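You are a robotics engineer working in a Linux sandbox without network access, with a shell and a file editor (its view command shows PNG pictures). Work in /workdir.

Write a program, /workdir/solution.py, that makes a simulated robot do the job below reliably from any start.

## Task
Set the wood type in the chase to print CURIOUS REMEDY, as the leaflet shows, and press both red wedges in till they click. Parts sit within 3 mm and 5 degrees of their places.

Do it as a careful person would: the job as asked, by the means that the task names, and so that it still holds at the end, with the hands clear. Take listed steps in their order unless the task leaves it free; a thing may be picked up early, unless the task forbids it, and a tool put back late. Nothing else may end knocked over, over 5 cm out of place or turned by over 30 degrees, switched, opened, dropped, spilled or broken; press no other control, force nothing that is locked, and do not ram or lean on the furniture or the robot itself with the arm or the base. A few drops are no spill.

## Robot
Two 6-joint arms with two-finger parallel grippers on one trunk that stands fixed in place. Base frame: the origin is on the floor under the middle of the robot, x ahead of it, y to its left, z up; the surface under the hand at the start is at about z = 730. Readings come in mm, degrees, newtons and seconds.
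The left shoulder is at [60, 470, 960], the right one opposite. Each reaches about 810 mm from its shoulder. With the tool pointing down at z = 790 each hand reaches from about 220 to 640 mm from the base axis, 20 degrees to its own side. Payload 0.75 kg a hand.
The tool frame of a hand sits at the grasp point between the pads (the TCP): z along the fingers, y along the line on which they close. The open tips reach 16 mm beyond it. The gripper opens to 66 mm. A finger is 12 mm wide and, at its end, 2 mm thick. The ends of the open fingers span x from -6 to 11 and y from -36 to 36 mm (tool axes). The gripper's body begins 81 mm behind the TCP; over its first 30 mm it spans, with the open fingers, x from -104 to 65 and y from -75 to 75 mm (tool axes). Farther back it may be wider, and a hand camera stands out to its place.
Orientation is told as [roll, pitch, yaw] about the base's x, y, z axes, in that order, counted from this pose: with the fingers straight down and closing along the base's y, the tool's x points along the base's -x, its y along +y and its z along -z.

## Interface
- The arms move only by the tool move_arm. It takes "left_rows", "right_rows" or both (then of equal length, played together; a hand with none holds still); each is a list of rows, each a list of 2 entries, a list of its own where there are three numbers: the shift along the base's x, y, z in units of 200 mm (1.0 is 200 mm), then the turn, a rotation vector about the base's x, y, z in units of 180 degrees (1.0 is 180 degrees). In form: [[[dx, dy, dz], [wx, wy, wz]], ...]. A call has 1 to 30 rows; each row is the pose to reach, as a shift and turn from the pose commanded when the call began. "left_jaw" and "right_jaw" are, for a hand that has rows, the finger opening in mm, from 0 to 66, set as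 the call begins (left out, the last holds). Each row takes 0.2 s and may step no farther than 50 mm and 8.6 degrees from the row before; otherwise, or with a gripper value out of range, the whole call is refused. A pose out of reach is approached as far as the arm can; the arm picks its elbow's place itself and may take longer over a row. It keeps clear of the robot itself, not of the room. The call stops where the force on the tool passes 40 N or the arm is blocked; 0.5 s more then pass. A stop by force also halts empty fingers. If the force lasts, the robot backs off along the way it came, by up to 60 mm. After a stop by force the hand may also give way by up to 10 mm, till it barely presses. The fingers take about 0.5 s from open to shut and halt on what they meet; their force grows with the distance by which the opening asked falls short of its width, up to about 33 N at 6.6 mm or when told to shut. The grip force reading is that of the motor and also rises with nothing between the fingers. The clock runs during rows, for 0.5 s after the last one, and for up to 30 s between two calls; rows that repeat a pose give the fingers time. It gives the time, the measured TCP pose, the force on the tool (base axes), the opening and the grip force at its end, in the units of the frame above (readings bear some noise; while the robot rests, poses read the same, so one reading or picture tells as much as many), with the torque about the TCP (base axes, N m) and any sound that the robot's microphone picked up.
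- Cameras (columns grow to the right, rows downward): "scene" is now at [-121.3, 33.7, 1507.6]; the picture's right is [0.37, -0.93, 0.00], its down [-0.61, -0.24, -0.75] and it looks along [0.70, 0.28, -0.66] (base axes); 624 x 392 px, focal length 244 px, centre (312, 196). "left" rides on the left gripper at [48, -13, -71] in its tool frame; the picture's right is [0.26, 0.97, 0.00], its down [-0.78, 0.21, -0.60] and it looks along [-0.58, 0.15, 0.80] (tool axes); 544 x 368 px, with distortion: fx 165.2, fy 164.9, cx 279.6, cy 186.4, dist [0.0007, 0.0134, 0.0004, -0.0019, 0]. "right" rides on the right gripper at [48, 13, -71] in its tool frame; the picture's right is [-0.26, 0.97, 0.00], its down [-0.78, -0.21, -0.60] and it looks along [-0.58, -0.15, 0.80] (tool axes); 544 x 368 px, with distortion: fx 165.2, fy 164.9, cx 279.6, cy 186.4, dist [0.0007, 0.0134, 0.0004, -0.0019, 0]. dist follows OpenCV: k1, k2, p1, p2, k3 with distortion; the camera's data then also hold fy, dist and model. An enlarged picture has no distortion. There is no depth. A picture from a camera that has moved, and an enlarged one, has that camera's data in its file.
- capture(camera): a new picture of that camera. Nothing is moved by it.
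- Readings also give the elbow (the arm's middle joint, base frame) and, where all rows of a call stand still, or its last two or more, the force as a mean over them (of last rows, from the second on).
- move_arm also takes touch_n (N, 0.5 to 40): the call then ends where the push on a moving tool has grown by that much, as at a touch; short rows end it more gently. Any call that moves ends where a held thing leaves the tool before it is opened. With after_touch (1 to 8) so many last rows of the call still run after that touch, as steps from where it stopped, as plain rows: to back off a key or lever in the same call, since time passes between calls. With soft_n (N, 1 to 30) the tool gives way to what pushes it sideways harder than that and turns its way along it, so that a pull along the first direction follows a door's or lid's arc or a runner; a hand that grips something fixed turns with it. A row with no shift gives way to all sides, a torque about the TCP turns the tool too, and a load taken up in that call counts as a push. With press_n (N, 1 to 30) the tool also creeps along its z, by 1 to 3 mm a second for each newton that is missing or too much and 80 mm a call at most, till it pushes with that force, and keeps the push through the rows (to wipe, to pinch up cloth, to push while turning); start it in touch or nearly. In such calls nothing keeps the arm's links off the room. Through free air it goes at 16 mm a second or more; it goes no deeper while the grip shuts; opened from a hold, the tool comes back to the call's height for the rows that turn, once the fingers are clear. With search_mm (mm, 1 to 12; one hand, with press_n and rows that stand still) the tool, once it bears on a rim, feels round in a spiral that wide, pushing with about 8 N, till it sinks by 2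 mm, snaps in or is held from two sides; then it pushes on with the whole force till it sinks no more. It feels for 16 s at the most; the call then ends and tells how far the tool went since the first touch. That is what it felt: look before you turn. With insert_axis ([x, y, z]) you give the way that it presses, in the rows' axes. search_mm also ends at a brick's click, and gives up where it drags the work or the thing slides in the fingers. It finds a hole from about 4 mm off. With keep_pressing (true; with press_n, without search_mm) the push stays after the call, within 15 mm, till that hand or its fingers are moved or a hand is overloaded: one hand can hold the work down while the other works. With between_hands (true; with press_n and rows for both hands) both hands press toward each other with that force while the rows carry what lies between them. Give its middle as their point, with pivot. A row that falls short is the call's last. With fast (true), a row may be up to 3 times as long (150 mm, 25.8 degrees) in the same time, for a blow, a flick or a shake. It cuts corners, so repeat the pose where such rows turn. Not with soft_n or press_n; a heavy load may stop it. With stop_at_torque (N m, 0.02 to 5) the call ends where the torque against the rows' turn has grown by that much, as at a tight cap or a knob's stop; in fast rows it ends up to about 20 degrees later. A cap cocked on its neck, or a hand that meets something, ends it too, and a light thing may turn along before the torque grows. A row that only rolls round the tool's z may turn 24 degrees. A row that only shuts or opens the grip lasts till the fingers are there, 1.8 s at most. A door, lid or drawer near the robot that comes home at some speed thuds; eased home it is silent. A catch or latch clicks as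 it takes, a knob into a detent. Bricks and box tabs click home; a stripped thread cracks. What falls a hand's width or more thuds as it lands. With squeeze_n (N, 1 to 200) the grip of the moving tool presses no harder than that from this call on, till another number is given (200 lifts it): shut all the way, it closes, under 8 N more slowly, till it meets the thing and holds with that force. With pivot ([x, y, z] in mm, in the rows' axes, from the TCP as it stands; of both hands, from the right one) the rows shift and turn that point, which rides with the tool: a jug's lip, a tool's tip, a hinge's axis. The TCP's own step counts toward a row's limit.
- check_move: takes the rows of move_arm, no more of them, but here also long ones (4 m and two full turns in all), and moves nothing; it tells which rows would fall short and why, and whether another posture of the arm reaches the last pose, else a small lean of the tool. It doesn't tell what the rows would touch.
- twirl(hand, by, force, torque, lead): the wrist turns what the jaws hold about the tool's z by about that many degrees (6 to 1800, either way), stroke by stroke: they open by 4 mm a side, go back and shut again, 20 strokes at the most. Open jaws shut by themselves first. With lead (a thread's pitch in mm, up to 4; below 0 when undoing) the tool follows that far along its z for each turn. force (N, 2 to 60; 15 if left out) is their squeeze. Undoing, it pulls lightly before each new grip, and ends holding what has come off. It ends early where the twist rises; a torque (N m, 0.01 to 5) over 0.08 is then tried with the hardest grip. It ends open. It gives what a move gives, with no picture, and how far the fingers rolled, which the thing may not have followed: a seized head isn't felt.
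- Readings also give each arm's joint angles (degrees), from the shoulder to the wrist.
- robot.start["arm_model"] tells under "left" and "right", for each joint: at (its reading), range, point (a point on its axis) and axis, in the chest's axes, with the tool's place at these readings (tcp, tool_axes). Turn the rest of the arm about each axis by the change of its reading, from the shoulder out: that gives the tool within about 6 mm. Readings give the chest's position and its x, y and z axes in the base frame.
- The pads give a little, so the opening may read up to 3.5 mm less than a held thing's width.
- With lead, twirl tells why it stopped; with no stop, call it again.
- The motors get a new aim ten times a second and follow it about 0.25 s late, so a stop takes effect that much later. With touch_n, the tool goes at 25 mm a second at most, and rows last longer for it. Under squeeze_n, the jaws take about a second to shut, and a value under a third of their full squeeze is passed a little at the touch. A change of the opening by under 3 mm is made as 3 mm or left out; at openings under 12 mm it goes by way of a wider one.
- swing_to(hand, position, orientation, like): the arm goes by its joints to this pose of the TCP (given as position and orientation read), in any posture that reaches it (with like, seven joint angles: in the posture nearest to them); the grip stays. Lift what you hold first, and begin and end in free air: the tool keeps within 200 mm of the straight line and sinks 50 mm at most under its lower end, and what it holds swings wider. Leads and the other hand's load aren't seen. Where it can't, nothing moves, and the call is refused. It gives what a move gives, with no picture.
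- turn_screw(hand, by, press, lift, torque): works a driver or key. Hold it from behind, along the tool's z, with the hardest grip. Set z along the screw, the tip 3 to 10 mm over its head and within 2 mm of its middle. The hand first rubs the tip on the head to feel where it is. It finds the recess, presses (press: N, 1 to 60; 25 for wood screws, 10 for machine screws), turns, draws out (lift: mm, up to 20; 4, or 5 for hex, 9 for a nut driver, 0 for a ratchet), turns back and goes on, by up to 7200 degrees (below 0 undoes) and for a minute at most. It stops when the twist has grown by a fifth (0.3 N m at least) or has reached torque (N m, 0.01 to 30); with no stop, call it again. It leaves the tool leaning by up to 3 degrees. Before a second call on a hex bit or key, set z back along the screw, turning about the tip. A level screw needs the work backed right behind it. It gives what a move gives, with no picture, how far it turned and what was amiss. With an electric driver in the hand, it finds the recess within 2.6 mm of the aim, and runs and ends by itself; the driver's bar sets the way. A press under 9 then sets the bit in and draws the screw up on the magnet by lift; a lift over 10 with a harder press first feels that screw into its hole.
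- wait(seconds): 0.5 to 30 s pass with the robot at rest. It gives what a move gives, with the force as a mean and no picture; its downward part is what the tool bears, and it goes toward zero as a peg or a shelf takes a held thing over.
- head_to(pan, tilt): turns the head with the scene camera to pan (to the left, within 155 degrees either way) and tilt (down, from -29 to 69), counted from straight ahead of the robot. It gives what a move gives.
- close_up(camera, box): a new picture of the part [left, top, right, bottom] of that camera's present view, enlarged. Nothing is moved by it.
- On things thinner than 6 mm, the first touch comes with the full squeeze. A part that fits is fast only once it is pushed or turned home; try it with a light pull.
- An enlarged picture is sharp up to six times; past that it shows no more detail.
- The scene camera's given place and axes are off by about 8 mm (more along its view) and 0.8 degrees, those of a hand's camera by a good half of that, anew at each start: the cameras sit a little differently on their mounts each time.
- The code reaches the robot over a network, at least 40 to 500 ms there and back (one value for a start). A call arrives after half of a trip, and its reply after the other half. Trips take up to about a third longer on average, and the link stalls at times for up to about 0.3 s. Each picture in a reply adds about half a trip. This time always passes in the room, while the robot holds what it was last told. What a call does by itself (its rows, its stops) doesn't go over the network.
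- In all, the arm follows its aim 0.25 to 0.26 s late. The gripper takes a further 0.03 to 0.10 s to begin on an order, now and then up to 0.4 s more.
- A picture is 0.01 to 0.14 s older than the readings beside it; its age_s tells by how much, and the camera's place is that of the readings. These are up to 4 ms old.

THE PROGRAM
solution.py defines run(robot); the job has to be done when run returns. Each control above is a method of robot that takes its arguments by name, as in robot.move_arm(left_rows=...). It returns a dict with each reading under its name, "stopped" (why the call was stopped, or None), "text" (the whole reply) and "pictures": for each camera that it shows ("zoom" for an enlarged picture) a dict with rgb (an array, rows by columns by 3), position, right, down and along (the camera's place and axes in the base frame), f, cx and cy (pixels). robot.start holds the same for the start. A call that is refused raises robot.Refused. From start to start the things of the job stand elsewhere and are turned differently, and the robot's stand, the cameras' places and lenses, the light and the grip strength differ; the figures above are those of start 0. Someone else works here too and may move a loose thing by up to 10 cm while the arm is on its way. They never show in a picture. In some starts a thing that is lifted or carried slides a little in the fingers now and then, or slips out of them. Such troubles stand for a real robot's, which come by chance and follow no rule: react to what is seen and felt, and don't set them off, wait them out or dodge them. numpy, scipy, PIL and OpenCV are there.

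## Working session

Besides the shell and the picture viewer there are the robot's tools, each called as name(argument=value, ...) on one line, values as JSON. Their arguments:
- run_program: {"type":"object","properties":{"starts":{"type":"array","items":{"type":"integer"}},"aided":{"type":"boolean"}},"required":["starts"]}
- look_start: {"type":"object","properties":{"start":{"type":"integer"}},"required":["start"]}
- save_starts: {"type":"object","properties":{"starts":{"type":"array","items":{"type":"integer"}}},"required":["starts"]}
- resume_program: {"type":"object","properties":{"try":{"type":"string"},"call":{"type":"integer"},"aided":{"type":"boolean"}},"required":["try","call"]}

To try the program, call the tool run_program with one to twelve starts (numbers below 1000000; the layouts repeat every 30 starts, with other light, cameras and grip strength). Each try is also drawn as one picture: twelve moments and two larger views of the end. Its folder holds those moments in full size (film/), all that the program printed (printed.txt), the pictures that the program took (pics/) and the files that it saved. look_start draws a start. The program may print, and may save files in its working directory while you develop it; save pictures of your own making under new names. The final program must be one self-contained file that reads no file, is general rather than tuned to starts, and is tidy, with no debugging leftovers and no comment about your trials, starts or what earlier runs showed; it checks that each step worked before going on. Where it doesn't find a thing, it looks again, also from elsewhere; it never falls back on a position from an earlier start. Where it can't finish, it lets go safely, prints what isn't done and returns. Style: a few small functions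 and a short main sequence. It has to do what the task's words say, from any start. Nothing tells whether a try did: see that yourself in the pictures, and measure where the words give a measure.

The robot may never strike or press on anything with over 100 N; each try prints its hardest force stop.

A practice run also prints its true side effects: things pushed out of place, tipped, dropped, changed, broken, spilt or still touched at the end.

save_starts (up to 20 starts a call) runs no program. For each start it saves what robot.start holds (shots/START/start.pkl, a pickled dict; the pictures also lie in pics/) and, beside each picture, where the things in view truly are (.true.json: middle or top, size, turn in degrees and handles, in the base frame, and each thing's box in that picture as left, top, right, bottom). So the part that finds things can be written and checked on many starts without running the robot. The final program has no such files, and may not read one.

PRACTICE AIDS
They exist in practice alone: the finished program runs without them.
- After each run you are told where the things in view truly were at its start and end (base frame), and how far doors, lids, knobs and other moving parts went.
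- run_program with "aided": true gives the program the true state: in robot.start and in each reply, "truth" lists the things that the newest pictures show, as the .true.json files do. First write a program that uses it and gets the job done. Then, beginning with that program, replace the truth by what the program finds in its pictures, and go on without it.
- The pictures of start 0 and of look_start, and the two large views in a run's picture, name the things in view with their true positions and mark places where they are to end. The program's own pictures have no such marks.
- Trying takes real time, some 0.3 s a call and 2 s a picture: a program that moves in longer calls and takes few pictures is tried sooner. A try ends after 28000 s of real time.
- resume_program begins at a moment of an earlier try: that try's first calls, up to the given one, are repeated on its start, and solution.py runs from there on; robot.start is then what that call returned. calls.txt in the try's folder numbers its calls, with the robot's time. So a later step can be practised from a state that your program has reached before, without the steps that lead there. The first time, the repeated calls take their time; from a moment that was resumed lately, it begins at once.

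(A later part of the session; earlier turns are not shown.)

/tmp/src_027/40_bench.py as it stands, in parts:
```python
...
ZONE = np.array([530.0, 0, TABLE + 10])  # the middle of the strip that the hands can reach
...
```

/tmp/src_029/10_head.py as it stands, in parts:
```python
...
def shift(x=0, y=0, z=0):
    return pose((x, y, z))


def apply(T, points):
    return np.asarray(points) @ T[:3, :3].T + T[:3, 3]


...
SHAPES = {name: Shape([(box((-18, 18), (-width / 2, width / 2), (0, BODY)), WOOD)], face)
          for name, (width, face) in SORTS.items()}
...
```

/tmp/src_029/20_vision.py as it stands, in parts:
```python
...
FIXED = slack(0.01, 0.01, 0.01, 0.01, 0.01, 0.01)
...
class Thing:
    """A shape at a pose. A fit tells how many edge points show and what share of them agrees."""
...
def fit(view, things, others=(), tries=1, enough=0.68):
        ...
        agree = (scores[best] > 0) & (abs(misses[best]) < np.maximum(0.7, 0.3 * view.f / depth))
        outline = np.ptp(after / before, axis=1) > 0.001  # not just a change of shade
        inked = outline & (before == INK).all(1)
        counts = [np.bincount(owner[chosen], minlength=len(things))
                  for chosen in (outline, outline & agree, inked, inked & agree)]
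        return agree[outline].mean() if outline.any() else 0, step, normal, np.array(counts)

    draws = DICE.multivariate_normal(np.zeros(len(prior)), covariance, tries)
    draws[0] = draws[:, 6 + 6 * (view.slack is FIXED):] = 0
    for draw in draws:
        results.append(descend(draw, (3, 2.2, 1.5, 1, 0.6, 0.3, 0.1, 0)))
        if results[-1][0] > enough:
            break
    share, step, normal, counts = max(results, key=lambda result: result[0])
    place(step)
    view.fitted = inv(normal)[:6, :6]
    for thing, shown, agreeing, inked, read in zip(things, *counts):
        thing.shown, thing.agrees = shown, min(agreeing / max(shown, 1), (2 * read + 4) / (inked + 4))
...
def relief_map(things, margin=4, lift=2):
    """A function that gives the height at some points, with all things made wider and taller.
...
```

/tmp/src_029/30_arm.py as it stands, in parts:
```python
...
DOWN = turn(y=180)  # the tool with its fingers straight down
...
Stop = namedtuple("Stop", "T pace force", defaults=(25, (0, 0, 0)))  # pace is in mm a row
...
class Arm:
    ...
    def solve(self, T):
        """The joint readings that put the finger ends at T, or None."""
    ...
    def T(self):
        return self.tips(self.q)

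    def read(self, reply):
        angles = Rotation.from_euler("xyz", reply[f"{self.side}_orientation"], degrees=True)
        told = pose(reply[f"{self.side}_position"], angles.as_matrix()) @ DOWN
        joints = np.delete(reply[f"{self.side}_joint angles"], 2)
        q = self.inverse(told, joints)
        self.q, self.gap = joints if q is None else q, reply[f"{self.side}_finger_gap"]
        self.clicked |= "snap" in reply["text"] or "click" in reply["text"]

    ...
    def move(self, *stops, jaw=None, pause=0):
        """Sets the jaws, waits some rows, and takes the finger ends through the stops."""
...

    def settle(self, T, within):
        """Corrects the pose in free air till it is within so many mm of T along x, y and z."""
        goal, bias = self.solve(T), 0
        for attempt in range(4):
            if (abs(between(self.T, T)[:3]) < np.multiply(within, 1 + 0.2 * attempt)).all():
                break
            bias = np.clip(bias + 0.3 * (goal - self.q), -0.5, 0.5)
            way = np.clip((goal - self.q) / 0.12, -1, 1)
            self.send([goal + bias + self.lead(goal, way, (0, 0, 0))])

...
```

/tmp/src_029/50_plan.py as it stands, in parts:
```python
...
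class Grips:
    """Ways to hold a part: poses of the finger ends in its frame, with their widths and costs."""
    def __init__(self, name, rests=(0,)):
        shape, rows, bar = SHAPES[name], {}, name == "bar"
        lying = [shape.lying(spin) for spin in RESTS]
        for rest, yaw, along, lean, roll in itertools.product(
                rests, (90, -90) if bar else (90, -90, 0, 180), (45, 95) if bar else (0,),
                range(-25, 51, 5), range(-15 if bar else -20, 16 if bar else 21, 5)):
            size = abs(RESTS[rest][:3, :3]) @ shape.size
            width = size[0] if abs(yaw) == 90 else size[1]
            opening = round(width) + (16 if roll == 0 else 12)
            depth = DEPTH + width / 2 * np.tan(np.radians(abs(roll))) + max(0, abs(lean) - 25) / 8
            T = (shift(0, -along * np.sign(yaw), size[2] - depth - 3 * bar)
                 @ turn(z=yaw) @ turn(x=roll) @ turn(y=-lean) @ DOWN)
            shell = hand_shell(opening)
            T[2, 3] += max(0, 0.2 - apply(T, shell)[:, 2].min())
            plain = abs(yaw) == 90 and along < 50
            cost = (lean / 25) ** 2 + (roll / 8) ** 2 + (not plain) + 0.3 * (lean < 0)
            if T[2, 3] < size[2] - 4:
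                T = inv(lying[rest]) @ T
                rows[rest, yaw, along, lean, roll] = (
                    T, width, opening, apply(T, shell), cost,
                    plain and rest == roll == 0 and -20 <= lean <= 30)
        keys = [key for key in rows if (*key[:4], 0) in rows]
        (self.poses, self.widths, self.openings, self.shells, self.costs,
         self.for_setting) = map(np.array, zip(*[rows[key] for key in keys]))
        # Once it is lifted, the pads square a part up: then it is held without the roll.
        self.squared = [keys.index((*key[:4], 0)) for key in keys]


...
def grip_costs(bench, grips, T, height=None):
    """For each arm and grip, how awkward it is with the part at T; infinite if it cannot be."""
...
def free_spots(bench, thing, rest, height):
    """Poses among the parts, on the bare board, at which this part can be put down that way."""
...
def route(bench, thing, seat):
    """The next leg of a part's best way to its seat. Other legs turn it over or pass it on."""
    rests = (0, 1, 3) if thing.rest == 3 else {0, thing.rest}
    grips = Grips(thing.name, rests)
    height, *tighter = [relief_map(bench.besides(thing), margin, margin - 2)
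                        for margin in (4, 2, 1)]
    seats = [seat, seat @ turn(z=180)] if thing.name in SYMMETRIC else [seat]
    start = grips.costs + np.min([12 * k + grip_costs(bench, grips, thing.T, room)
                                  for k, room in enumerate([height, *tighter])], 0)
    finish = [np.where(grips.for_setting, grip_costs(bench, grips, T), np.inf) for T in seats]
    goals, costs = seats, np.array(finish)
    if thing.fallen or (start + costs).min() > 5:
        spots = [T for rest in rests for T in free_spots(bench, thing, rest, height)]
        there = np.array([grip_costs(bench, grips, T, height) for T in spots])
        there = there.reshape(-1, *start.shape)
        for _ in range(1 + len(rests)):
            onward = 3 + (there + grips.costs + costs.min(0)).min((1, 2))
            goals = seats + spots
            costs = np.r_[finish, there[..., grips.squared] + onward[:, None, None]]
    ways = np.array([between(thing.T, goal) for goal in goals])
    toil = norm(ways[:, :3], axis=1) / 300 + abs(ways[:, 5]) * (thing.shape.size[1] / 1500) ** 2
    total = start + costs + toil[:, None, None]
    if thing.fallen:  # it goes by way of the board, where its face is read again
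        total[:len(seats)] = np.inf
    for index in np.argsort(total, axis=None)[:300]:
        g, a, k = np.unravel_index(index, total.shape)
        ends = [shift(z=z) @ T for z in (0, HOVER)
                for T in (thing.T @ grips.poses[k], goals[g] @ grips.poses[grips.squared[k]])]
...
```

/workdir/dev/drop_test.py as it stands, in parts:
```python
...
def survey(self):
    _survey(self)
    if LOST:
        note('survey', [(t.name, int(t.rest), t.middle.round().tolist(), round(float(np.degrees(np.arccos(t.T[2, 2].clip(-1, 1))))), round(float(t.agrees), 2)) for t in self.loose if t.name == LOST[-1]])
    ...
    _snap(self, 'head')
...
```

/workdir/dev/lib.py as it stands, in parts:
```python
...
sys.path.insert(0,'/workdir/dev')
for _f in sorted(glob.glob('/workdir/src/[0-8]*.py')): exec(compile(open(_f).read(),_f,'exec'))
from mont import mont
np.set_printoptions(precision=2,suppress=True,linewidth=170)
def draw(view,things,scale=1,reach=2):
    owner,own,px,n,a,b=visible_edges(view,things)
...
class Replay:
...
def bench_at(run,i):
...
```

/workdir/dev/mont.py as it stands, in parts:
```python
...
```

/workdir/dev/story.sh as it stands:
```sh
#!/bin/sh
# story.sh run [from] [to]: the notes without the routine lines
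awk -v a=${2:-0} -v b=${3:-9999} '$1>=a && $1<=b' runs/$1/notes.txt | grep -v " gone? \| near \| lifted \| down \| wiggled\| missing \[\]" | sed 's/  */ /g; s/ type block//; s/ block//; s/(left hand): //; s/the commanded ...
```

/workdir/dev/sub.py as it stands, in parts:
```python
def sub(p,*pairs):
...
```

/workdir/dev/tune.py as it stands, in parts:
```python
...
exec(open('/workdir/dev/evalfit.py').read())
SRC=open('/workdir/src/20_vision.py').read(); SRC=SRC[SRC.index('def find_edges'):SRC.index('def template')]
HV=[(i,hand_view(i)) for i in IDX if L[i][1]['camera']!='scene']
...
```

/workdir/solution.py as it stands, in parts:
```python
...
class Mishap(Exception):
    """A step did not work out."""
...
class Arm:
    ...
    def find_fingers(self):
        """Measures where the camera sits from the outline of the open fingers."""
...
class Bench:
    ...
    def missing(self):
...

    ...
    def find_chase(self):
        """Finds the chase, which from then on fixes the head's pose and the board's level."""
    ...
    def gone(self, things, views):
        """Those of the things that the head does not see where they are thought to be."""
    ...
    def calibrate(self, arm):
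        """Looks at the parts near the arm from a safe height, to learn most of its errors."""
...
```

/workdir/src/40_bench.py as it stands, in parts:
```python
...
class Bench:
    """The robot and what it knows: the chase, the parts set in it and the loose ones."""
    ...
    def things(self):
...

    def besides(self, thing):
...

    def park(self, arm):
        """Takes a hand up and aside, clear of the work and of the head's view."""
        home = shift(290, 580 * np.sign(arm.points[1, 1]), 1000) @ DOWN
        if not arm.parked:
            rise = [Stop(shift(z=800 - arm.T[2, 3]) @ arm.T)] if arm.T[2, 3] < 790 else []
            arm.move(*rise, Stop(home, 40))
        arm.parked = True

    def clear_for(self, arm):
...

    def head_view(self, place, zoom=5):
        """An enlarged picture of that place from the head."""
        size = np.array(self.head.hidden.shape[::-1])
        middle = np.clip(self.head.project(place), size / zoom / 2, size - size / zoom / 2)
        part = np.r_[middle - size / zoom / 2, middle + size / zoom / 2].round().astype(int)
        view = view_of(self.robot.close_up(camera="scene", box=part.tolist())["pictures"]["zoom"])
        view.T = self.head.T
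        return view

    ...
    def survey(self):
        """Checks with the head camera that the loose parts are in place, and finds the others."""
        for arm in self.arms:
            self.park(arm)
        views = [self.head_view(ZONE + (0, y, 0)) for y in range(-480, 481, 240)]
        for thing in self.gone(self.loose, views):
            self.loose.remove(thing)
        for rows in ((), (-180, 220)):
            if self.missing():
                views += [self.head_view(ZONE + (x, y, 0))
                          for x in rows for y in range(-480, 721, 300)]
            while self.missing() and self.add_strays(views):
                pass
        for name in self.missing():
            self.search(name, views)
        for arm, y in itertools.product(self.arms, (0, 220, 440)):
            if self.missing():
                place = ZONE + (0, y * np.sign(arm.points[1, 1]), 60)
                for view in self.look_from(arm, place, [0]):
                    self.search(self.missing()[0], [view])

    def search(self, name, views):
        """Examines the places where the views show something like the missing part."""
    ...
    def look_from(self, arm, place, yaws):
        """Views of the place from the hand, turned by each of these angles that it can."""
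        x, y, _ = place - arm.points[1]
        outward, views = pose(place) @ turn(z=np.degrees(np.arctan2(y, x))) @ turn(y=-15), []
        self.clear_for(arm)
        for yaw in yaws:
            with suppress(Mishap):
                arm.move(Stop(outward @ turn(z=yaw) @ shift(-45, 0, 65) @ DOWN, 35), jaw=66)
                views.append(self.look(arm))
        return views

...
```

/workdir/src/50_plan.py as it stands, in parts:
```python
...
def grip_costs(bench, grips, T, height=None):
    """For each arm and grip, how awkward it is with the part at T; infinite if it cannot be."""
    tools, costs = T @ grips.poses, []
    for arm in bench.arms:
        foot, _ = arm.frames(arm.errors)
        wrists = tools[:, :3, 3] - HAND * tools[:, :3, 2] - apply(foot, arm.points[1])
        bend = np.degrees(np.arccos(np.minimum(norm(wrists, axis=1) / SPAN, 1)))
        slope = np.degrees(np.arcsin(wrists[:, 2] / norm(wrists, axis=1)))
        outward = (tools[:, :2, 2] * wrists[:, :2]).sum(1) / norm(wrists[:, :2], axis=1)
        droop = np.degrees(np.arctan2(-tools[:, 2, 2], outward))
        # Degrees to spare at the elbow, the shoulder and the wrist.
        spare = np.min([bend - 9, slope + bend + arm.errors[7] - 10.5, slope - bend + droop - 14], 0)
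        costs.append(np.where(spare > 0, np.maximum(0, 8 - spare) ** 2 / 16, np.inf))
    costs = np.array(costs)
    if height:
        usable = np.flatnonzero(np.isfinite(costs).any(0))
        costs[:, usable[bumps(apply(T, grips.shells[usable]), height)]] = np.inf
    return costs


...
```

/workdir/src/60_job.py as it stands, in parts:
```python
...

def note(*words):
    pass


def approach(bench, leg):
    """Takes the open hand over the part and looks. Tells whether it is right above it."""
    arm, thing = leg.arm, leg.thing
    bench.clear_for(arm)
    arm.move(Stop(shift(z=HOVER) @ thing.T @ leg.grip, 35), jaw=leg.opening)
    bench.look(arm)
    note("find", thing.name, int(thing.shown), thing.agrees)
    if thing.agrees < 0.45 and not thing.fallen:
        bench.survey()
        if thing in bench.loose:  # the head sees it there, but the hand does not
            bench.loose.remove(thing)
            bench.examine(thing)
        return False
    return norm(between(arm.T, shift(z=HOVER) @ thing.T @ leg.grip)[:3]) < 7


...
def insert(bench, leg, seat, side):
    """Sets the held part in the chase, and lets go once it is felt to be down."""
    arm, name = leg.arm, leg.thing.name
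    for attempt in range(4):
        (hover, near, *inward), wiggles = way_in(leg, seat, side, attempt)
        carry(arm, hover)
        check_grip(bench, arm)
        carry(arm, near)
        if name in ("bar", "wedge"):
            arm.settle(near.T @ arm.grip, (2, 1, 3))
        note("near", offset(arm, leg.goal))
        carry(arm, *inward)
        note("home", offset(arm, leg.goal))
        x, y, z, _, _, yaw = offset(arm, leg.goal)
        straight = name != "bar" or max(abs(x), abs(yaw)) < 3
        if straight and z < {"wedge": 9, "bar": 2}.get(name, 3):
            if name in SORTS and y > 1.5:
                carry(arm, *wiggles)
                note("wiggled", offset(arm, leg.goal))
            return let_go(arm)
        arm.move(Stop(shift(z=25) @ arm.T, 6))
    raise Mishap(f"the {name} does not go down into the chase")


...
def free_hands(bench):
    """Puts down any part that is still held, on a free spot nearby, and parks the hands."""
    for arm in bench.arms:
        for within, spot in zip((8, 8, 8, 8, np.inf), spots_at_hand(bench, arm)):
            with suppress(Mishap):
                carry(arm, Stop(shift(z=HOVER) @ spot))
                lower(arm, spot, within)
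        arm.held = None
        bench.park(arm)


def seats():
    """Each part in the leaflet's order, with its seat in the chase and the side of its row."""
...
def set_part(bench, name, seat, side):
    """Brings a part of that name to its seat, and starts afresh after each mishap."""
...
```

```bash
cd /workdir && python3 - <<'E'
import sys; sys.path.insert(0,'dev')
from sub import sub
sub('src/50_plan.py',
(("    goals, costs = seats, np.array(finish)","    ways = np.array("),'''    spots = [T for rest in rests for T in free_spots(bench, thing, rest, height)]
    there = np.array([grip_costs(bench, grips, T, height) for T in spots]).reshape(-1, *start.shape)
    goals, costs = seats + spots, np.array(finish)
    for _ in range(1 + len(rests)):
        onward = 3 + (there + grips.costs + costs.min(0)).min((1, 2))
        costs = np.r_[finish, there[..., grips.squared] + onward[:, None, None]]
'''))
E
cat > /tmp/t5.py <<'E'
exec(open('/workdir/dev/lib.py').read())
import re
for run in sys.argv[1:]:
    lines=open('runs/%s/notes.txt'%run).read().split('\n'); out=[]
    legs=[l.split() for l in lines if ' LEG ' in l or 'cannot be gripped' in l]
    rb=Replay('runs/'+run)
    for w in legs:
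        i=int(w[0]); name=w[2] if w[1]=='LEG' else w[3]
        rb2,b=None,Bench(rb); st=[s for s in rb.STATES if s[0]<=i]; _,_,things,arms=st[-1]
        b.chase=Thing('chase',things[0][1],FIXED); al=[Thing(n,T) for n,T,*_ in things[1:]]
        b.set=[t for t in al if t.T[2,3]>b.level+2]; b.loose=[t for t in al if t not in b.set]
        for a,x in zip(b.arms,arms): a.q,a.errors,a.mount,a.gap=x[:4]
        c=np.vstack([apply(T,SHAPES[n].corners) for n,T,*_ in st[0][2]]); b.outline=ConvexHull(c[:,:2]).equations
        seat=b.chase.T@list(seats())[len(b.set)][1]; t0=time.time()
        L=[l for l in (route(b,t,seat) for t in b.loose if t.name==name) if l]
        if L: l=min(L,key=lambda l:l.cost); out.append('%s %s/%.1f%s %.1fs'%(name,w[4] if w[1]=='LEG' else '-',l.cost,'' if l.last else '*',time.time()-t0))
        else: out.append(name+' None')
    print(run,'; '.join(out))
E
python3 /tmp/t5.py 029_start60 029_start63; dev/story.sh 029_start65 290 320; dev/story.sh 029_start67 50 110 | grep -v "find\|missing"; grep " near " runs/029_start67/notes.txt | sed -n 2,8p
```

```text
029_start60 bar 3.39/3.4 0.1s; bar 5.25/4.9* 0.1s; star 1.30/1.3 0.4s; C -/6.1* 0.4s; C -/6.1* 0.4s; C -/6.1* 0.4s; C -/6.1* 0.4s; C -/6.1* 0.4s; C -/6.1* 0.4s
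029_start63 bar 2.29/2.3 0.1s; bar 2.95/2.9 0.1s; star 1.10/1.1 0.4s; C 3.14/3.1 0.4s; U 0.66/0.7 0.9s; R 0.87/0.9 1.0s; I 0.85/0.8 0.6s; O 0.96/1.0 0.6s; U 0.50/0.5 0.6s; S 2.28/2.3 0.7s; R 4.43/4.4* 0.7s; R 0.45/0.5 0.7s; E 1.10/1.1 1.6s; M 14.53/14.5* 0.8s; M 0.63/0.6 0.9s; E 4.03/4.0* 0.9s; E 1.13/1.1 0.9s; D 1.07/1.1 1.0s; Y 3.96/4.0* 1.0s; Y 1.29/1.3 1.0s; cog 0.41/0.4 1.1s; wedge 0.76/0.8 2.3s; wedge 8.10/8.1* 1.2s; wedge 0.88/0.9 1.2s
 292 press 8 [-0.5 0.1 -1.2 0.4 0.1 -0.3] True
 293 LEG wedge right 8.16 [ 657.9 -115. 739.6] -> [460. 25. 739.6] [ 0.6 0.1 -0.8]
 298 find wedge 90 0.76
 302 MISHAP the right hand's picture does not fit
 304 put [-0.6 0.1 -1.5 1. 0.1 -0.8]
 312 LEG wedge left 0.91 [459.4 25.1 739.6] -> [472. 285.1 745.5] [ 0. -0.1 -1. ]
 315 find wedge 53 1.00
 319 grip [ 0. -0.1 -0.7 -0.5 -0. 0.1] 0.65
 50 home [ 0.4 -1. 1.5 -0.3 0.3 0.7]
 52 left [ 0. 0.1 1.6 -0.5 -0.4 -0.3] 0.71 True
 52 LEG C left 2.30 [527.3 -5. 739.7] -> [524.2 99.6 745.6] [ 0. -0.5 -0.9]
 59 grip [-0.1 0.2 -1.7 -1. -0. -0. ] 0.62
 61 home [-0.2 2.2 3.2 -0.3 1.1 0.6]
 64 grip [ 0. -0.2 -0.2 -0. -0.1 -0.1] 0.67
 66 home [ 0.2 3.7 3.2 -0.1 1.1 0.8]
 69 grip [ 0. -0.1 -0.1 0.5 -0.1 -0.1] 0.62
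 71 home [ 0.2 3. 3.5 -0. 0.9 0.6]
 74 grip [ 0. -0.2 -0.1 0.4 -0.1 -0.1] 0.62
 77 home [ 0.2 2. 3.6 -0.2 0.8 0.5]
 80 put [ 0.7 0.3 0.7 0.1 -0.3 -0.2]
 88 LEG C left 4.07 [600.7 100.3 739.7] -> [524.2 99.6 745.6] [ 0. -0.5 -0.9]
 95 grip [-0.1 -0.3 -1.1 -0.2 -0.1 -0. ] 0.70
 97 home [0.5 0.2 2.7 0.2 0.5 0.3]
 99 left [ 0.7 -0.2 0.4 0.3 -0.4 0.1] 0.68 True
 99 LEG U left 0.66 [449.1 -3.9 739.7] -> [524.5 125.6 745.6] [-0. -0.2 -1. ]
 105 grip [-0.2 -0. -0.6 -0.6 0.3 0.3] 0.74
 107 home [-0.6 -1.2 0.3 -0.4 0.4 0.4]
 109 left [-0.5 0.5 0.9 0.4 -0.4 0.2] 0.83 True
 109 LEG R left 0.87 [533.3 410.9 739.7] -> [524.9 151.6 745.6] [-0. 0. -1.]
  49 near [ 5.   6.9 28.1  0.1 -5.1  0.1]
  60 near [ 5.3  5.5 30.3  0.  -5.6 -0. ]
  65 near [ 4.   8.6 26.6  0.2 -5.3 -0.4]
  70 near [ 3.7  5.2 27.3 -0.1 -5.2 -0.6]
  75 near [ 5.4 10.3 29.4 -0.1 -5.3 -0.5]
  96 near [ 5.5  6.2 28.8  0.1 -5.7 -0. ]
 106 near [ 4.5  6.6 29.3  0.3 -5.2  0. ]
```

```bash
cd /workdir && python3 - <<'E'
import glob,re,numpy as np
rows=[]
for f in glob.glob('runs/02[3-9]_*/notes.txt'):
    name=None; L=open(f).read().split('\n')
    for k,l in enumerate(L):
        w=l.split()
        if len(w)>2 and w[1]=='LEG': name=w[2]
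        if len(w)>2 and w[1]=='home':
            v=np.array(re.search(r'\[(.*?)\]',l).group(1).split(),float); rows.append((name,v,f[5:16],w[0]))
for kind in ('sort','bar','wedge'):
    z=np.array([v[2] for n,v,*_ in rows if (n==kind if kind!='sort' else n not in('bar','wedge'))])
    print(kind,len(z),dict(zip(*[x.tolist() for x in np.unique(np.floor(z*2)/2,return_counts=True)])))
for n,v,f,i in sorted(rows,key=lambda r:r[2]):
    if n not in('bar','wedge') and v[2]>2.8: print(n,v,f,i)
E
```

```text
sort 703 {-3.0: 1, -1.5: 3, -1.0: 16, -0.5: 125, 0.0: 300, 0.5: 164, 1.0: 30, 1.5: 10, 2.0: 2, 2.5: 1, 3.0: 2, 3.5: 2, 5.5: 1, 7.5: 1, 8.5: 1, 10.0: 1, 11.0: 1, 11.5: 5, 12.0: 3, 12.5: 7, 13.0: 6, 14.5: 1, 15.0: 1, 17.0: 1, 17.5: 1, 18.0: 3, 18.5: 3, 19.0: 3, 20.5: 1, 21.0: 2, 21.5: 2, 22.0: 2, 22.5: 1}
bar 104 {-2.0: 5, -1.5: 10, -1.0: 17, -0.5: 23, 0.0: 14, 0.5: 5, 1.0: 8, 1.5: 6, 2.0: 2, 2.5: 2, 4.5: 1, 5.0: 3, 5.5: 2, 6.0: 3, 6.5: 2, 9.5: 1}
wedge 88 {-0.5: 12, 0.0: 18, 0.5: 29, 1.0: 20, 1.5: 3, 2.0: 3, 3.0: 1, 4.0: 1, 15.0: 1}
R [ 3.5 -5.2 11.9 -2.2 -0.9  1.2] 023_start34 191
R [ 4.8 -5.  12.  -2.  -1.2  0.5] 023_start34 197
R [ 5.9 -3.3 12.7 -1.7 -1.2  0.7] 023_start34 203
R [ 6.1 -4.4 13.2 -2.5 -1.1  0.9] 023_start34 209
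R [ 5.2 -4.7 11.7 -2.  -1.1  0.7] 023_start34 230
R [ 5.5 -3.9 12.1 -2.3 -1.2  0.6] 023_start34 236
R [ 6.  -3.4 12.5 -2.  -1.2  1. ] 023_start34 242
R [ 7.6 -4.1 13.2 -2.4 -1.9  1.2] 023_start34 248
R [ 5.  -4.6 12.6 -2.3 -1.4  0.9] 023_start34 269
R [ 6.7 -4.1 12.6 -2.  -1.4  1.4] 023_start34 275
R [ 7.  -4.9 12.5 -2.5 -1.7  0.3] 023_start34 281
R [ 7.5 -4.6 12.9 -2.5 -1.7  1.1] 023_start34 287
R [ 5.3 -5.2 11.9 -2.2 -0.9  0.5] 023_start34 309
R [ 5.6 -4.6 12.9 -2.  -1.4  1. ] 023_start34 315
R [ 5.8 -4.  13.1 -2.3 -1.2  0.5] 023_start34 321
R [ 7.  -4.5 13.1 -2.5 -1.8  1.1] 023_start34 327
R [ 5.4 -5.4 11.8 -2.3 -1.3  0.5] 023_start34 348
R [ 6.4 -5.3 12.1 -2.7 -1.5  0.9] 023_start34 354
R [ 6.6 -5.4 13.  -2.8 -1.3  1.2] 023_start34 360
R [ 7.4 -4.  13.  -2.2 -2.   1.2] 023_start34 366
O [ 2.1 -4.8 10.1 -1.6 -1.2 -0.2] 027_start44 188
E [14.5 -2.6 14.8 -2.9 -3.1  2.3] 027_start45 307
E [ 9.3 -1.5 11.9 -1.9 -1.7  2.1] 027_start45 313
E [ 6.2 -2.3 11.1 -1.6 -1.5  1.2] 027_start45 346
E [ 6.9 -0.9  7.9 -1.6 -1.1  1.2] 027_start45 351
I [ 3.9 -4.9  8.9 -1.6 -0.8  0.2] 027_start52 132
I [ 0.7 -9.8  5.7 -2.1 -0.8  0. ] 027_start52 138
O [ 9.6  1.1 17.5 -2.  -2.4  0.9] 027_start52 153
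O [ 8.5  3.3 15.  -1.3 -1.6  0.8] 027_start52 158
O [10.2  0.6 21.7 -1.8 -2.6  0.7] 027_start52 163
O [12.7  3.  22.3 -2.3 -2.3  1.9] 027_start52 169
O [10.4  0.2 18.2 -2.  -2.   1.7] 027_start52 191
O [11.   2.2 18.7 -2.1 -2.3  2.5] 027_start52 197
O [10.9  1.8 19.4 -1.8 -2.2  2.3] 027_start52 202
O [12.5  6.2 21.1 -2.  -2.3  2.1] 027_start52 208
O [10.3 -0.8 17.3 -2.3 -2.3  1.6] 027_start52 229
O [11.6  2.  19.  -2.4 -2.4  2.3] 027_start52 234
O [10.   1.8 19.1 -2.1 -2.3  1.9] 027_start52 239
O [12.   2.8 21.8 -2.5 -2.5  2.7] 027_start52 245
O [ 8.6  1.7 18.5 -2.1 -2.2  1.4] 027_start52 265
O [10.1  3.  18.4 -1.8 -2.   2.8] 027_start52 271
O [11.3  1.1 21.  -2.3 -2.3  2. ] 027_start52 276
O [14.8  4.1 22.4 -2.8 -2.3  3.3] 027_start52 282
O [ 9.7  0.7 18.4 -2.3 -2.1  2.1] 027_start52 303
O [10.9  2.3 18.5 -2.6 -2.4  2.5] 027_start52 308
O [10.8  1.5 20.7 -2.3 -2.5  2.1] 027_start52 313
O [14.5  4.3 22.7 -2.7 -2.7  3.6] 027_start52 319
C [-0.2  2.2  3.2 -0.3  1.1  0.6] 029_start67 61
C [ 0.2  3.7  3.2 -0.1  1.1  0.8] 029_start67 66
C [ 0.2  3.   3.5 -0.   0.9  0.6] 029_start67 71
C [ 0.2  2.   3.6 -0.2  0.8  0.5] 029_start67 77
```

```bash
cd /workdir && sed -i 's/{"wedge": 9, "bar": 2}.get(name, 3)/{"wedge": 9, "bar": 2}.get(name, 5)/' src/60_job.py && cat > /tmp/t6.py <<'E'
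exec(open('/workdir/dev/lib.py').read())
for run in sys.argv[1:]:
    run=run[5:]
    lines=open('runs/%s/notes.txt'%run).read().split('\n'); out=[]
    rb=Replay('runs/'+run)
    for w,l in [(l.split(),l) for l in lines if ' LEG ' in l]:
        if float(w[4])<7: continue
        i=int(w[0]); name=w[2]
        b=Bench(rb); st=[s for s in rb.STATES if s[0]<=i]; _,_,things,arms=st[-1]
        b.chase=Thing('chase',things[0][1],FIXED); al=[Thing(n,T) for n,T,*_ in things[1:]]
        b.loose=al
        for a,x in zip(b.arms,arms): a.q,a.errors,a.mount,a.gap=x[:4]
        p=np.array(l.split('[')[1].split(']')[0].split(),float)
        t=min(al,key=lambda t:norm(t.T[:3,3]-p)); g=Grips(name,{0}); h=relief_map(b.besides(t),2,0)
        a=b.arms[w[3]=='right']; d=(t.middle-a.points[1])*(1,1,0); d/=norm(d)
        for far in range(0,100,5):
            T=shift(*far*d)@t.T; c=grip_costs(b,g,T)[int(w[3]=='right')]
            ks=np.flatnonzero(np.isfinite(c)); ks=ks[np.argsort(c[ks])][:30]
            if not any(a.solve(T@g.poses[k]) is not None and a.solve(shift(z=45)@T@g.poses[k]) is not None for k in ks): break
        out.append('%s %s %s +%d'%(name,w[3][0],w[4],far))
    print(run[-2:],'; '.join(out),flush=True)
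E
export OMP_NUM_THREADS=1 OPENBLAS_NUM_THREADS=1; (python3 /tmp/t6.py runs/029_* > /tmp/a.txt & python3 /tmp/t6.py runs/025_* >/tmp/b.txt; wait); cat /tmp/a.txt /tmp/b.txt
```

```text
56 M l 12.12 +25; wedge r 8.07 +45
57 M l 13.69 +15; wedge r 7.91 +50
58 M l 12.26 +25; wedge r 8.79 +40
59 bar l 8.15 +70; M l 14.71 +15; wedge r 8.11 +45
60 
61 M l 12.32 +20; wedge r 7.94 +45
62 bar l 11.61 +75; M l 13.54 +15; wedge r 8.07 +45
63 M l 14.53 +15; wedge r 8.10 +45
64 M l 14.25 +15; wedge r 8.41 +45
65 M l 12.45 +20; wedge r 8.16 +45
66 M l 15.94 +10; wedge r 8.49 +40
67 M l 13.13 +20; wedge r 8.37 +40
44 M l 14.91 +10; wedge r 7.68 +50
45 M l 13.66 +15
46 M l 13.45 +15; wedge r 7.55 +50
47 M l 14.37 +15; wedge r 8.38 +45
48 M l 12.82 +20; wedge r 8.84 +40
49 M l 13.23 +20; wedge r 8.71 +40
50 M l 12.42 +20; wedge r 8.02 +45
51 M l 14.23 +15; wedge r 8.04 +45
52 
53 bar l 11.30 +65; M l 15.87 +10; wedge r 8.96 +40
54 M l 14.17 +15; wedge r 7.99 +45
55 M l 14.06 +15; wedge r 7.85 +50
```

```bash
cd /workdir && cp src/50_plan.py /tmp/50_plan.bak && sed -i 's/range(-25, 51, 5)/range(-25, 61, 5)/' src/50_plan.py && export OMP_NUM_THREADS=1 OPENBLAS_NUM_THREADS=1; (python3 /tmp/t6.py runs/029_start{56,57,66} > /tmp/a.txt & python3 /tmp/t6.py runs/025_start{44,53} >/tmp/b.txt; wait); cat /tmp/a.txt /tmp/b.txt; cp /tmp/50_plan.bak src/50_plan.py; grep -A8 "LEG M left 1[45]" runs/029_start66/notes.txt runs/025_start53/notes.txt | cut -c1-150
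```

```text
56 M l 12.12 +25; wedge r 8.07 +45
57 M l 13.69 +15; wedge r 7.91 +50
66 M l 15.94 +10; wedge r 8.49 +40
44 M l 14.91 +10; wedge r 7.68 +50
53 bar l 11.30 +65; M l 15.87 +10; wedge r 8.96 +40
runs/029_start66/notes.txt: 163 LEG M left 15.94 [606.4  16.6 738.1] -> [440.   25.  738.1] [ 0.6 -0.3 -0.7]
runs/029_start66/notes.txt- 165 find M 175 0.83
runs/029_start66/notes.txt- 166 down [-1.6  1.2 -0.   0.3  0.4  0. ]
runs/029_start66/notes.txt- 167 lifted 32.50 [-1.7  0.  -0.  34.2  0.4 -0.1]
runs/029_start66/notes.txt- 170 put [-0.8  1.2 -0.1 -0.4  0.2  0.8]
runs/029_start66/notes.txt- 172 stands [-1.7  0.6  0.   0.   0.  -0.1] 0.85
runs/029_start66/notes.txt- 172 LEG M left 0.47 [438.3  25.6 738.1] -> [465.3 152.7 744. ] [-0.  -0.1 -1. ]
runs/029_start66/notes.txt- 175 find M 166 0.96
runs/029_start66/notes.txt- 176 down [-0.3  0.6  0.2 -0.  -0.3  0.4]
--
runs/025_start53/notes.txt: 194 LEG M left 15.87 [594.1  43.8 740.6] -> [440.   50.  740.6] [ 0.6 -0.3 -0.7]
runs/025_start53/notes.txt- 196 find M 190 0.85
runs/025_start53/notes.txt- 197 down [-1.7  0.2  0.3 -0.2  0.5 -0.1]
runs/025_start53/notes.txt- 198 lifted 32.00 [-1.7  0.   0.3 34.2  0.5 -0.1]
runs/025_start53/notes.txt- 201 put [ 1.5 -0.6  2.4 -0.8 -0.4  0.4]
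runs/025_start53/notes.txt- 203 stands [ 1.3 -0.4  0.   0.   0.   3.2] 0.86
runs/025_start53/notes.txt- 203 LEG M left 0.59 [441.3  49.6 740.6] -> [452.2 179.1 746.5] [ 0.  -0.2 -1. ]
runs/025_start53/notes.txt- 206 find M 185 0.95
runs/025_start53/notes.txt- 207 down [-0.4  1.  -1.2  0.5  0.1  0.4]
```

```bash
cd /workdir && cat > /tmp/t7.py <<'E'
exec(open('/workdir/dev/lib.py').read())
rb,b=bench_at('runs/029_start66',163); t=[t for t in b.loose if t.name=='M'][0]; g=Grips('M',{0}); h=relief_map(b.besides(t))
for ai,a in enumerate(b.arms):
  d=(t.middle-a.points[1])*(1,1,0); d/=norm(d); print(a.errors[:12])
  for far in range(0,35,5):
    T=shift(*far*d)@t.T; c=grip_costs(b,g,T)[ai]; ok=[]
    for k in range(len(c)):
        P=T@g.poses[k]
        if P[:2,2]@d[:2]>0.5:
            q=a.solve(P)
            if q is not None and a.solve(shift(z=45)@P) is not None: ok.append((k,q))
    print(ai,far,np.isfinite(c).sum(),len(ok),[( (T@g.poses[k])[:3,2].round(2).tolist(),q[1:3].round(1).tolist(),round(c[k],1)) for k,q in ok[:2]])
E
python3 /tmp/t7.py
```

```text
[-13.08  -1.05  -2.52  -0.66  -0.03   0.29  -0.56   0.37  -0.39   1.    -2.34   0.6 ]
0 0 4 6 [([0.57, -0.29, -0.77], [69.2, 38.5], np.float64(4.0)), ([0.64, -0.27, -0.72], [67.4, 44.4], np.float64(2.5))]
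0 5 2 3 [([0.64, -0.27, -0.72], [69.1, 40.9], np.float64(inf)), ([0.7, -0.25, -0.66], [68.1, 45.4], np.float64(3.2))]
0 10 0 1 [([0.76, -0.23, -0.6], [69.4, 45.2], np.float64(inf))]
0 15 0 0 []
0 20 0 0 []
0 25 0 0 []
0 30 0 0 []
[ 2.45 -3.45 -4.76  0.66  0.13 -0.49 -0.83 -0.   -0.15  4.21 -0.    1.71]
1 0 0 0 []
1 5 0 0 []
1 10 0 0 []
1 15 0 0 []
1 20 0 0 []
1 25 0 0 []
1 30 0 0 []
```

```bash
cd /workdir && python3 - <<'E'
import sys; sys.path.insert(0,'dev')
from sub import sub
sub('src/60_job.py',('''
def note(*words):
    pass


''',''))
sub('dev/lib.py',("from mont import mont\n","from mont import mont\ndef note(*w): pass\n"))
E
cat > build.sh <<'E'
#!/bin/sh
cd /workdir && python3 - "$1" <<'P'
import glob, re, sys
final = sys.argv[1] == 'final'
text = '\n\n\n'.join(open(f).read().strip('\n') for f in sorted(glob.glob('src/[0-8]*.py' if final else 'src/[0-9]*.py'))) + '\n'
if final:
    text = re.sub(r'(?m)^ +note\(.*\n', '', text)
open('solution.py', 'w').write(text)
compile(text, 'solution.py', 'exec')
P
E
./build.sh final; wc -l solution.py; awk 'length>100{print FNR": "length": "$0}' solution.py; grep -n "note\b" solution.py; python3 - <<'E'
import ast,collections,re
src=open('/workdir/solution.py').read(); t=ast.parse(src)
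names=set()
for n in ast.walk(t):
    if isinstance(n,(ast.FunctionDef,ast.ClassDef)): names.add(n.name)
    if isinstance(n,ast.Name) and isinstance(n.ctx,ast.Store): names.add(n.id)
    if isinstance(n,ast.Attribute) and isinstance(n.ctx,ast.Store): names.add(n.attr)
    if isinstance(n,ast.alias): names.add(n.asname or n.name)
    if isinstance(n,ast.arg): names.add(n.arg)
used=collections.Counter([n.id for n in ast.walk(t) if isinstance(n,ast.Name) and isinstance(n.ctx,ast.Load)]+[n.attr for n in ast.walk(t) if isinstance(n,ast.Attribute) and isinstance(n.ctx,ast.Load)])
print('unused',[n for n in names if not used[n]])
for f in ast.walk(t):
    if isinstance(f,ast.FunctionDef):
        st={n.id for n in ast.walk(f) if isinstance(n,ast.Name) and isinstance(n.ctx,ast.Store)}|{a.arg for a in f.args.args}
        ld={n.id for n in ast.walk(f) if isinstance(n,ast.Name) and isinstance(n.ctx,ast.Load)}
        if st-ld-{'_'}: print(f.name,st-ld-{'_'})
print(sorted(((f.end_lineno-f.lineno+1,f.name) for f in ast.walk(t) if isinstance(f,ast.FunctionDef)),reverse=True)[:12])
E
```

```text
1432 solution.py
426: 102:         thing.shown, thing.agrees = shown, min(agreeing / max(shown, 1), (2 * read + 4) / (inked + 4))
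584: 101:             areas = (sights * outward).sum(2).clip(0) * norm(view.T[:3, 3] - place) ** 2 / reach ** 3
585: 102:             scores += 4 * (areas * (reach < depth[v, u] + 1) * odds[kinds, v, u]).mean(1) / len(views)
905: 101:             if span > 16 and all(norm(place - other) + span > wide + 6 for other, wide in spots[:k]):
1098: 101:         spare = np.min([bend - 9, slope + bend + arm.errors[7] - 10.5, slope - bend + droop - 14], 0)
unused ['__init__', 'run', '_']
park {'self'}
[(53, 'fit'), (34, 'locate'), (29, 'route'), (26, 'descend'), (26, 'advance'), (26, '__init__'), (25, 'visible_edges'), (24, 'way_in'), (24, 'run'), (23, 'find_edges'), (22, 'look'), (22, '__init__')]
```

```bash
cd /workdir && python3 - <<'E'
import sys,re; sys.path.insert(0,'dev')
from sub import sub
sub('src/20_vision.py',
("""        thing.shown, thing.agrees = shown, min(agreeing / max(shown, 1), (2 * read + 4) / (inked + 4))
""","""        legible = (2 * read + 4) / (inked + 4)  # the body alone fits any sort, any way up
        thing.shown, thing.agrees = shown, min(agreeing / max(shown, 1), legible)
"""),
("""    draws[0] = draws[:, 6 + 6 * (view.slack is FIXED):] = 0
""","""    draws[0] = draws[:, 6 + 6 * (view.slack is FIXED):] = 0  # only the first free mover is drawn
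"""))
sub('src/25_fallen.py',
("""            areas = (sights * outward).sum(2).clip(0) * norm(view.T[:3, 3] - place) ** 2 / reach ** 3
            scores += 4 * (areas * (reach < depth[v, u] + 1) * odds[kinds, v, u]).mean(1) / len(views)
""","""            areas = (sights * outward).sum(2).clip(0) * (reach < depth[v, u] + 1) / reach ** 3
            weight = 4 * norm(view.T[:3, 3] - place) ** 2 / len(views)
            scores += weight * (areas * odds[kinds, v, u]).mean(1)
"""))
sub('src/40_bench.py',
("""            if span > 16 and all(norm(place - other) + span > wide + 6 for other, wide in spots[:k]):
""","""            inside = any(norm(place - other) + span <= wide + 6 for other, wide in spots[:k])
            if span > 16 and not inside:
"""),
(("    def park(self, arm):","    def head_view("),'''    def park(self, but=None):
        for arm in self.arms:
            if arm is not but:
                arm.park()

'''),
("""        for arm in self.arms:
            self.park(arm)
        views = [self.head_view(ZONE""","""        self.park()
        views = [self.head_view(ZONE"""),
("""        for arm in self.arms:
            self.park(arm)
        views = [self.head_view(guess""","""        self.park()
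        views = [self.head_view(guess"""),
("self.clear_for(arm)","self.park(but=arm)"),
("        self.park(arm)\n","        arm.park()\n"))
sub('src/30_arm.py',
("    def settle(self, T, within):",'''    def park(self):
        """Takes the hand up and aside, clear of the work and of the head's view."""
        home = shift(290, 580 * np.sign(self.points[1, 1]), 1000) @ DOWN
        if not self.parked:
            rise = [Stop(shift(z=800 - self.T[2, 3]) @ self.T)] if self.T[2, 3] < 790 else []
            self.move(*rise, Stop(home, 40))
        self.parked = True

    def settle(self, T, within):'''))
sub('src/50_plan.py',
("""        # Degrees to spare at the elbow, the shoulder and the wrist.
        spare = np.min([bend - 9, slope + bend + arm.errors[7] - 10.5, slope - bend + droop - 14], 0)
""","""        elbow, shoulder, wrist = bend - 9, slope + bend - 10.5, slope - bend + droop - 14
        spare = np.min([elbow, shoulder + arm.errors[7], wrist], 0)  # degrees left in the joints
"""))
s=open('src/60_job.py').read().replace('bench.clear_for(arm)','bench.park(but=arm)').replace('bench.park(arm)','arm.park()')
open('src/60_job.py','w').write(s)
E
grep -n "park\|clear_for" src/*.py | cut -c1-110; sed -n '/^def run/,$p' src/60_job.py
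```

```text
src/30_arm.py:36:        self.parked = self.clicked = False
src/30_arm.py:143:            self.aim, self.parked = part[-1], False
src/30_arm.py:168:    def park(self):
src/30_arm.py:171:        if not self.parked:
src/30_arm.py:174:        self.parked = True
src/40_bench.py:32:    def park(self, but=None):
src/40_bench.py:35:                arm.park()
src/40_bench.py:105:        self.park()
src/40_bench.py:141:        self.park(but=arm)
src/40_bench.py:150:        self.park()
src/40_bench.py:194:        arm.park()
src/60_job.py:6:    bench.park(but=arm)
src/60_job.py:167:        bench.park(but=arm)
src/60_job.py:181:    """Puts down any part that is still held, on a free spot nearby, and parks the hands."""
src/60_job.py:188:        arm.park()
src/60_job.py:259:            arm.park()
def run(robot):
    bench = Bench(robot)
    try:
        for arm in bench.arms:
            arm.park()
            arm.find_fingers()
        bench.find_chase()
        bench.survey()
        note("missing", bench.missing())
        corners = np.vstack([apply(thing.T, thing.shape.corners) for thing in bench.things])
        bench.outline = ConvexHull(corners[:, :2]).equations
        for arm in reversed(bench.arms):
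            bench.calibrate(arm)
            note("calibrated", arm.errors)
        for name, seat, side in seats():
            set_part(bench, name, bench.chase.T @ seat, side)
        free_hands(bench)
        astray = [thing.name for thing in bench.gone(bench.set[1:], [])]  # the rows hide the bar
        if astray:
            raise Mishap(f"these do not show in their places: {', '.join(astray)}")
        print("Both rows are set and both wedges have clicked.")
    except (Mishap, robot.Refused) as mishap:
        note("END", mishap)
        unset = [thing.name for thing in bench.loose] + bench.missing()
        print(f"Not finished: {mishap}. Not set: {', '.join(unset) or 'nothing'}.")
        with suppress(Mishap, robot.Refused):
            free_hands(bench)
```

```bash
cd /workdir && python3 - <<'E'
import sys,re; sys.path.insert(0,'dev')
from sub import sub
sub('src/60_job.py',(("def run(robot):",None),'''def get_ready(bench):
    """Finds the chase and the parts, and learns the errors of both arms."""
    for arm in bench.arms:
        arm.park()
        arm.find_fingers()
    bench.find_chase()
    bench.survey()
    note("missing", bench.missing())
    corners = np.vstack([apply(thing.T, thing.shape.corners) for thing in bench.things])
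    bench.outline = ConvexHull(corners[:, :2]).equations
    for arm in reversed(bench.arms):
        bench.calibrate(arm)
        note("calibrated", arm.errors)


def check_forme(bench):
    """Takes the hands away and looks over both rows, which by now hide the bar."""
    free_hands(bench)
    astray = [thing.name for thing in bench.gone(bench.set[1:], [])]
    if astray:
        raise Mishap(f"these do not show in their places: {', '.join(astray)}")


def run(robot):
    bench = Bench(robot)
    try:
        get_ready(bench)
        for name, seat, side in seats():
            set_part(bench, name, bench.chase.T @ seat, side)
        check_forme(bench)
        print("Both rows are set and both wedges have clicked.")
    except (Mishap, robot.Refused) as mishap:
        note("END", mishap)
        unset = [thing.name for thing in bench.loose] + bench.missing()
        print(f"Not finished: {mishap}. Not set: {', '.join(unset) or 'nothing'}.")
        with suppress(Mishap, robot.Refused):
            free_hands(bench)
'''))
E
./build.sh final && awk 'length>100{print FNR": "length": "$0}' solution.py; export OMP_NUM_THREADS=1 OPENBLAS_NUM_THREADS=1; (python3 /tmp/t5.py 029_start60 & python3 dev/exam_all.py "[(0,0)]" 028_start55; wait); ./build.sh && cat dev/drop_test.py >> solution.py && python3 -m py_compile solution.py && rm -rf __pycache__ /tmp/src_030 && cp -r src /tmp/src_030
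```

```text
029_start60 bar 3.39/3.4 0.1s; bar 5.25/4.9* 0.1s; star 1.30/1.3 0.3s; C -/6.1* 0.3s; C -/6.1* 0.3s; C -/6.1* 0.3s; C -/6.1* 0.3s; C -/6.1* 0.4s; C -/6.1* 0.3s
55 | 150 | I | 19 | 0.51 1.5mm    2  
```

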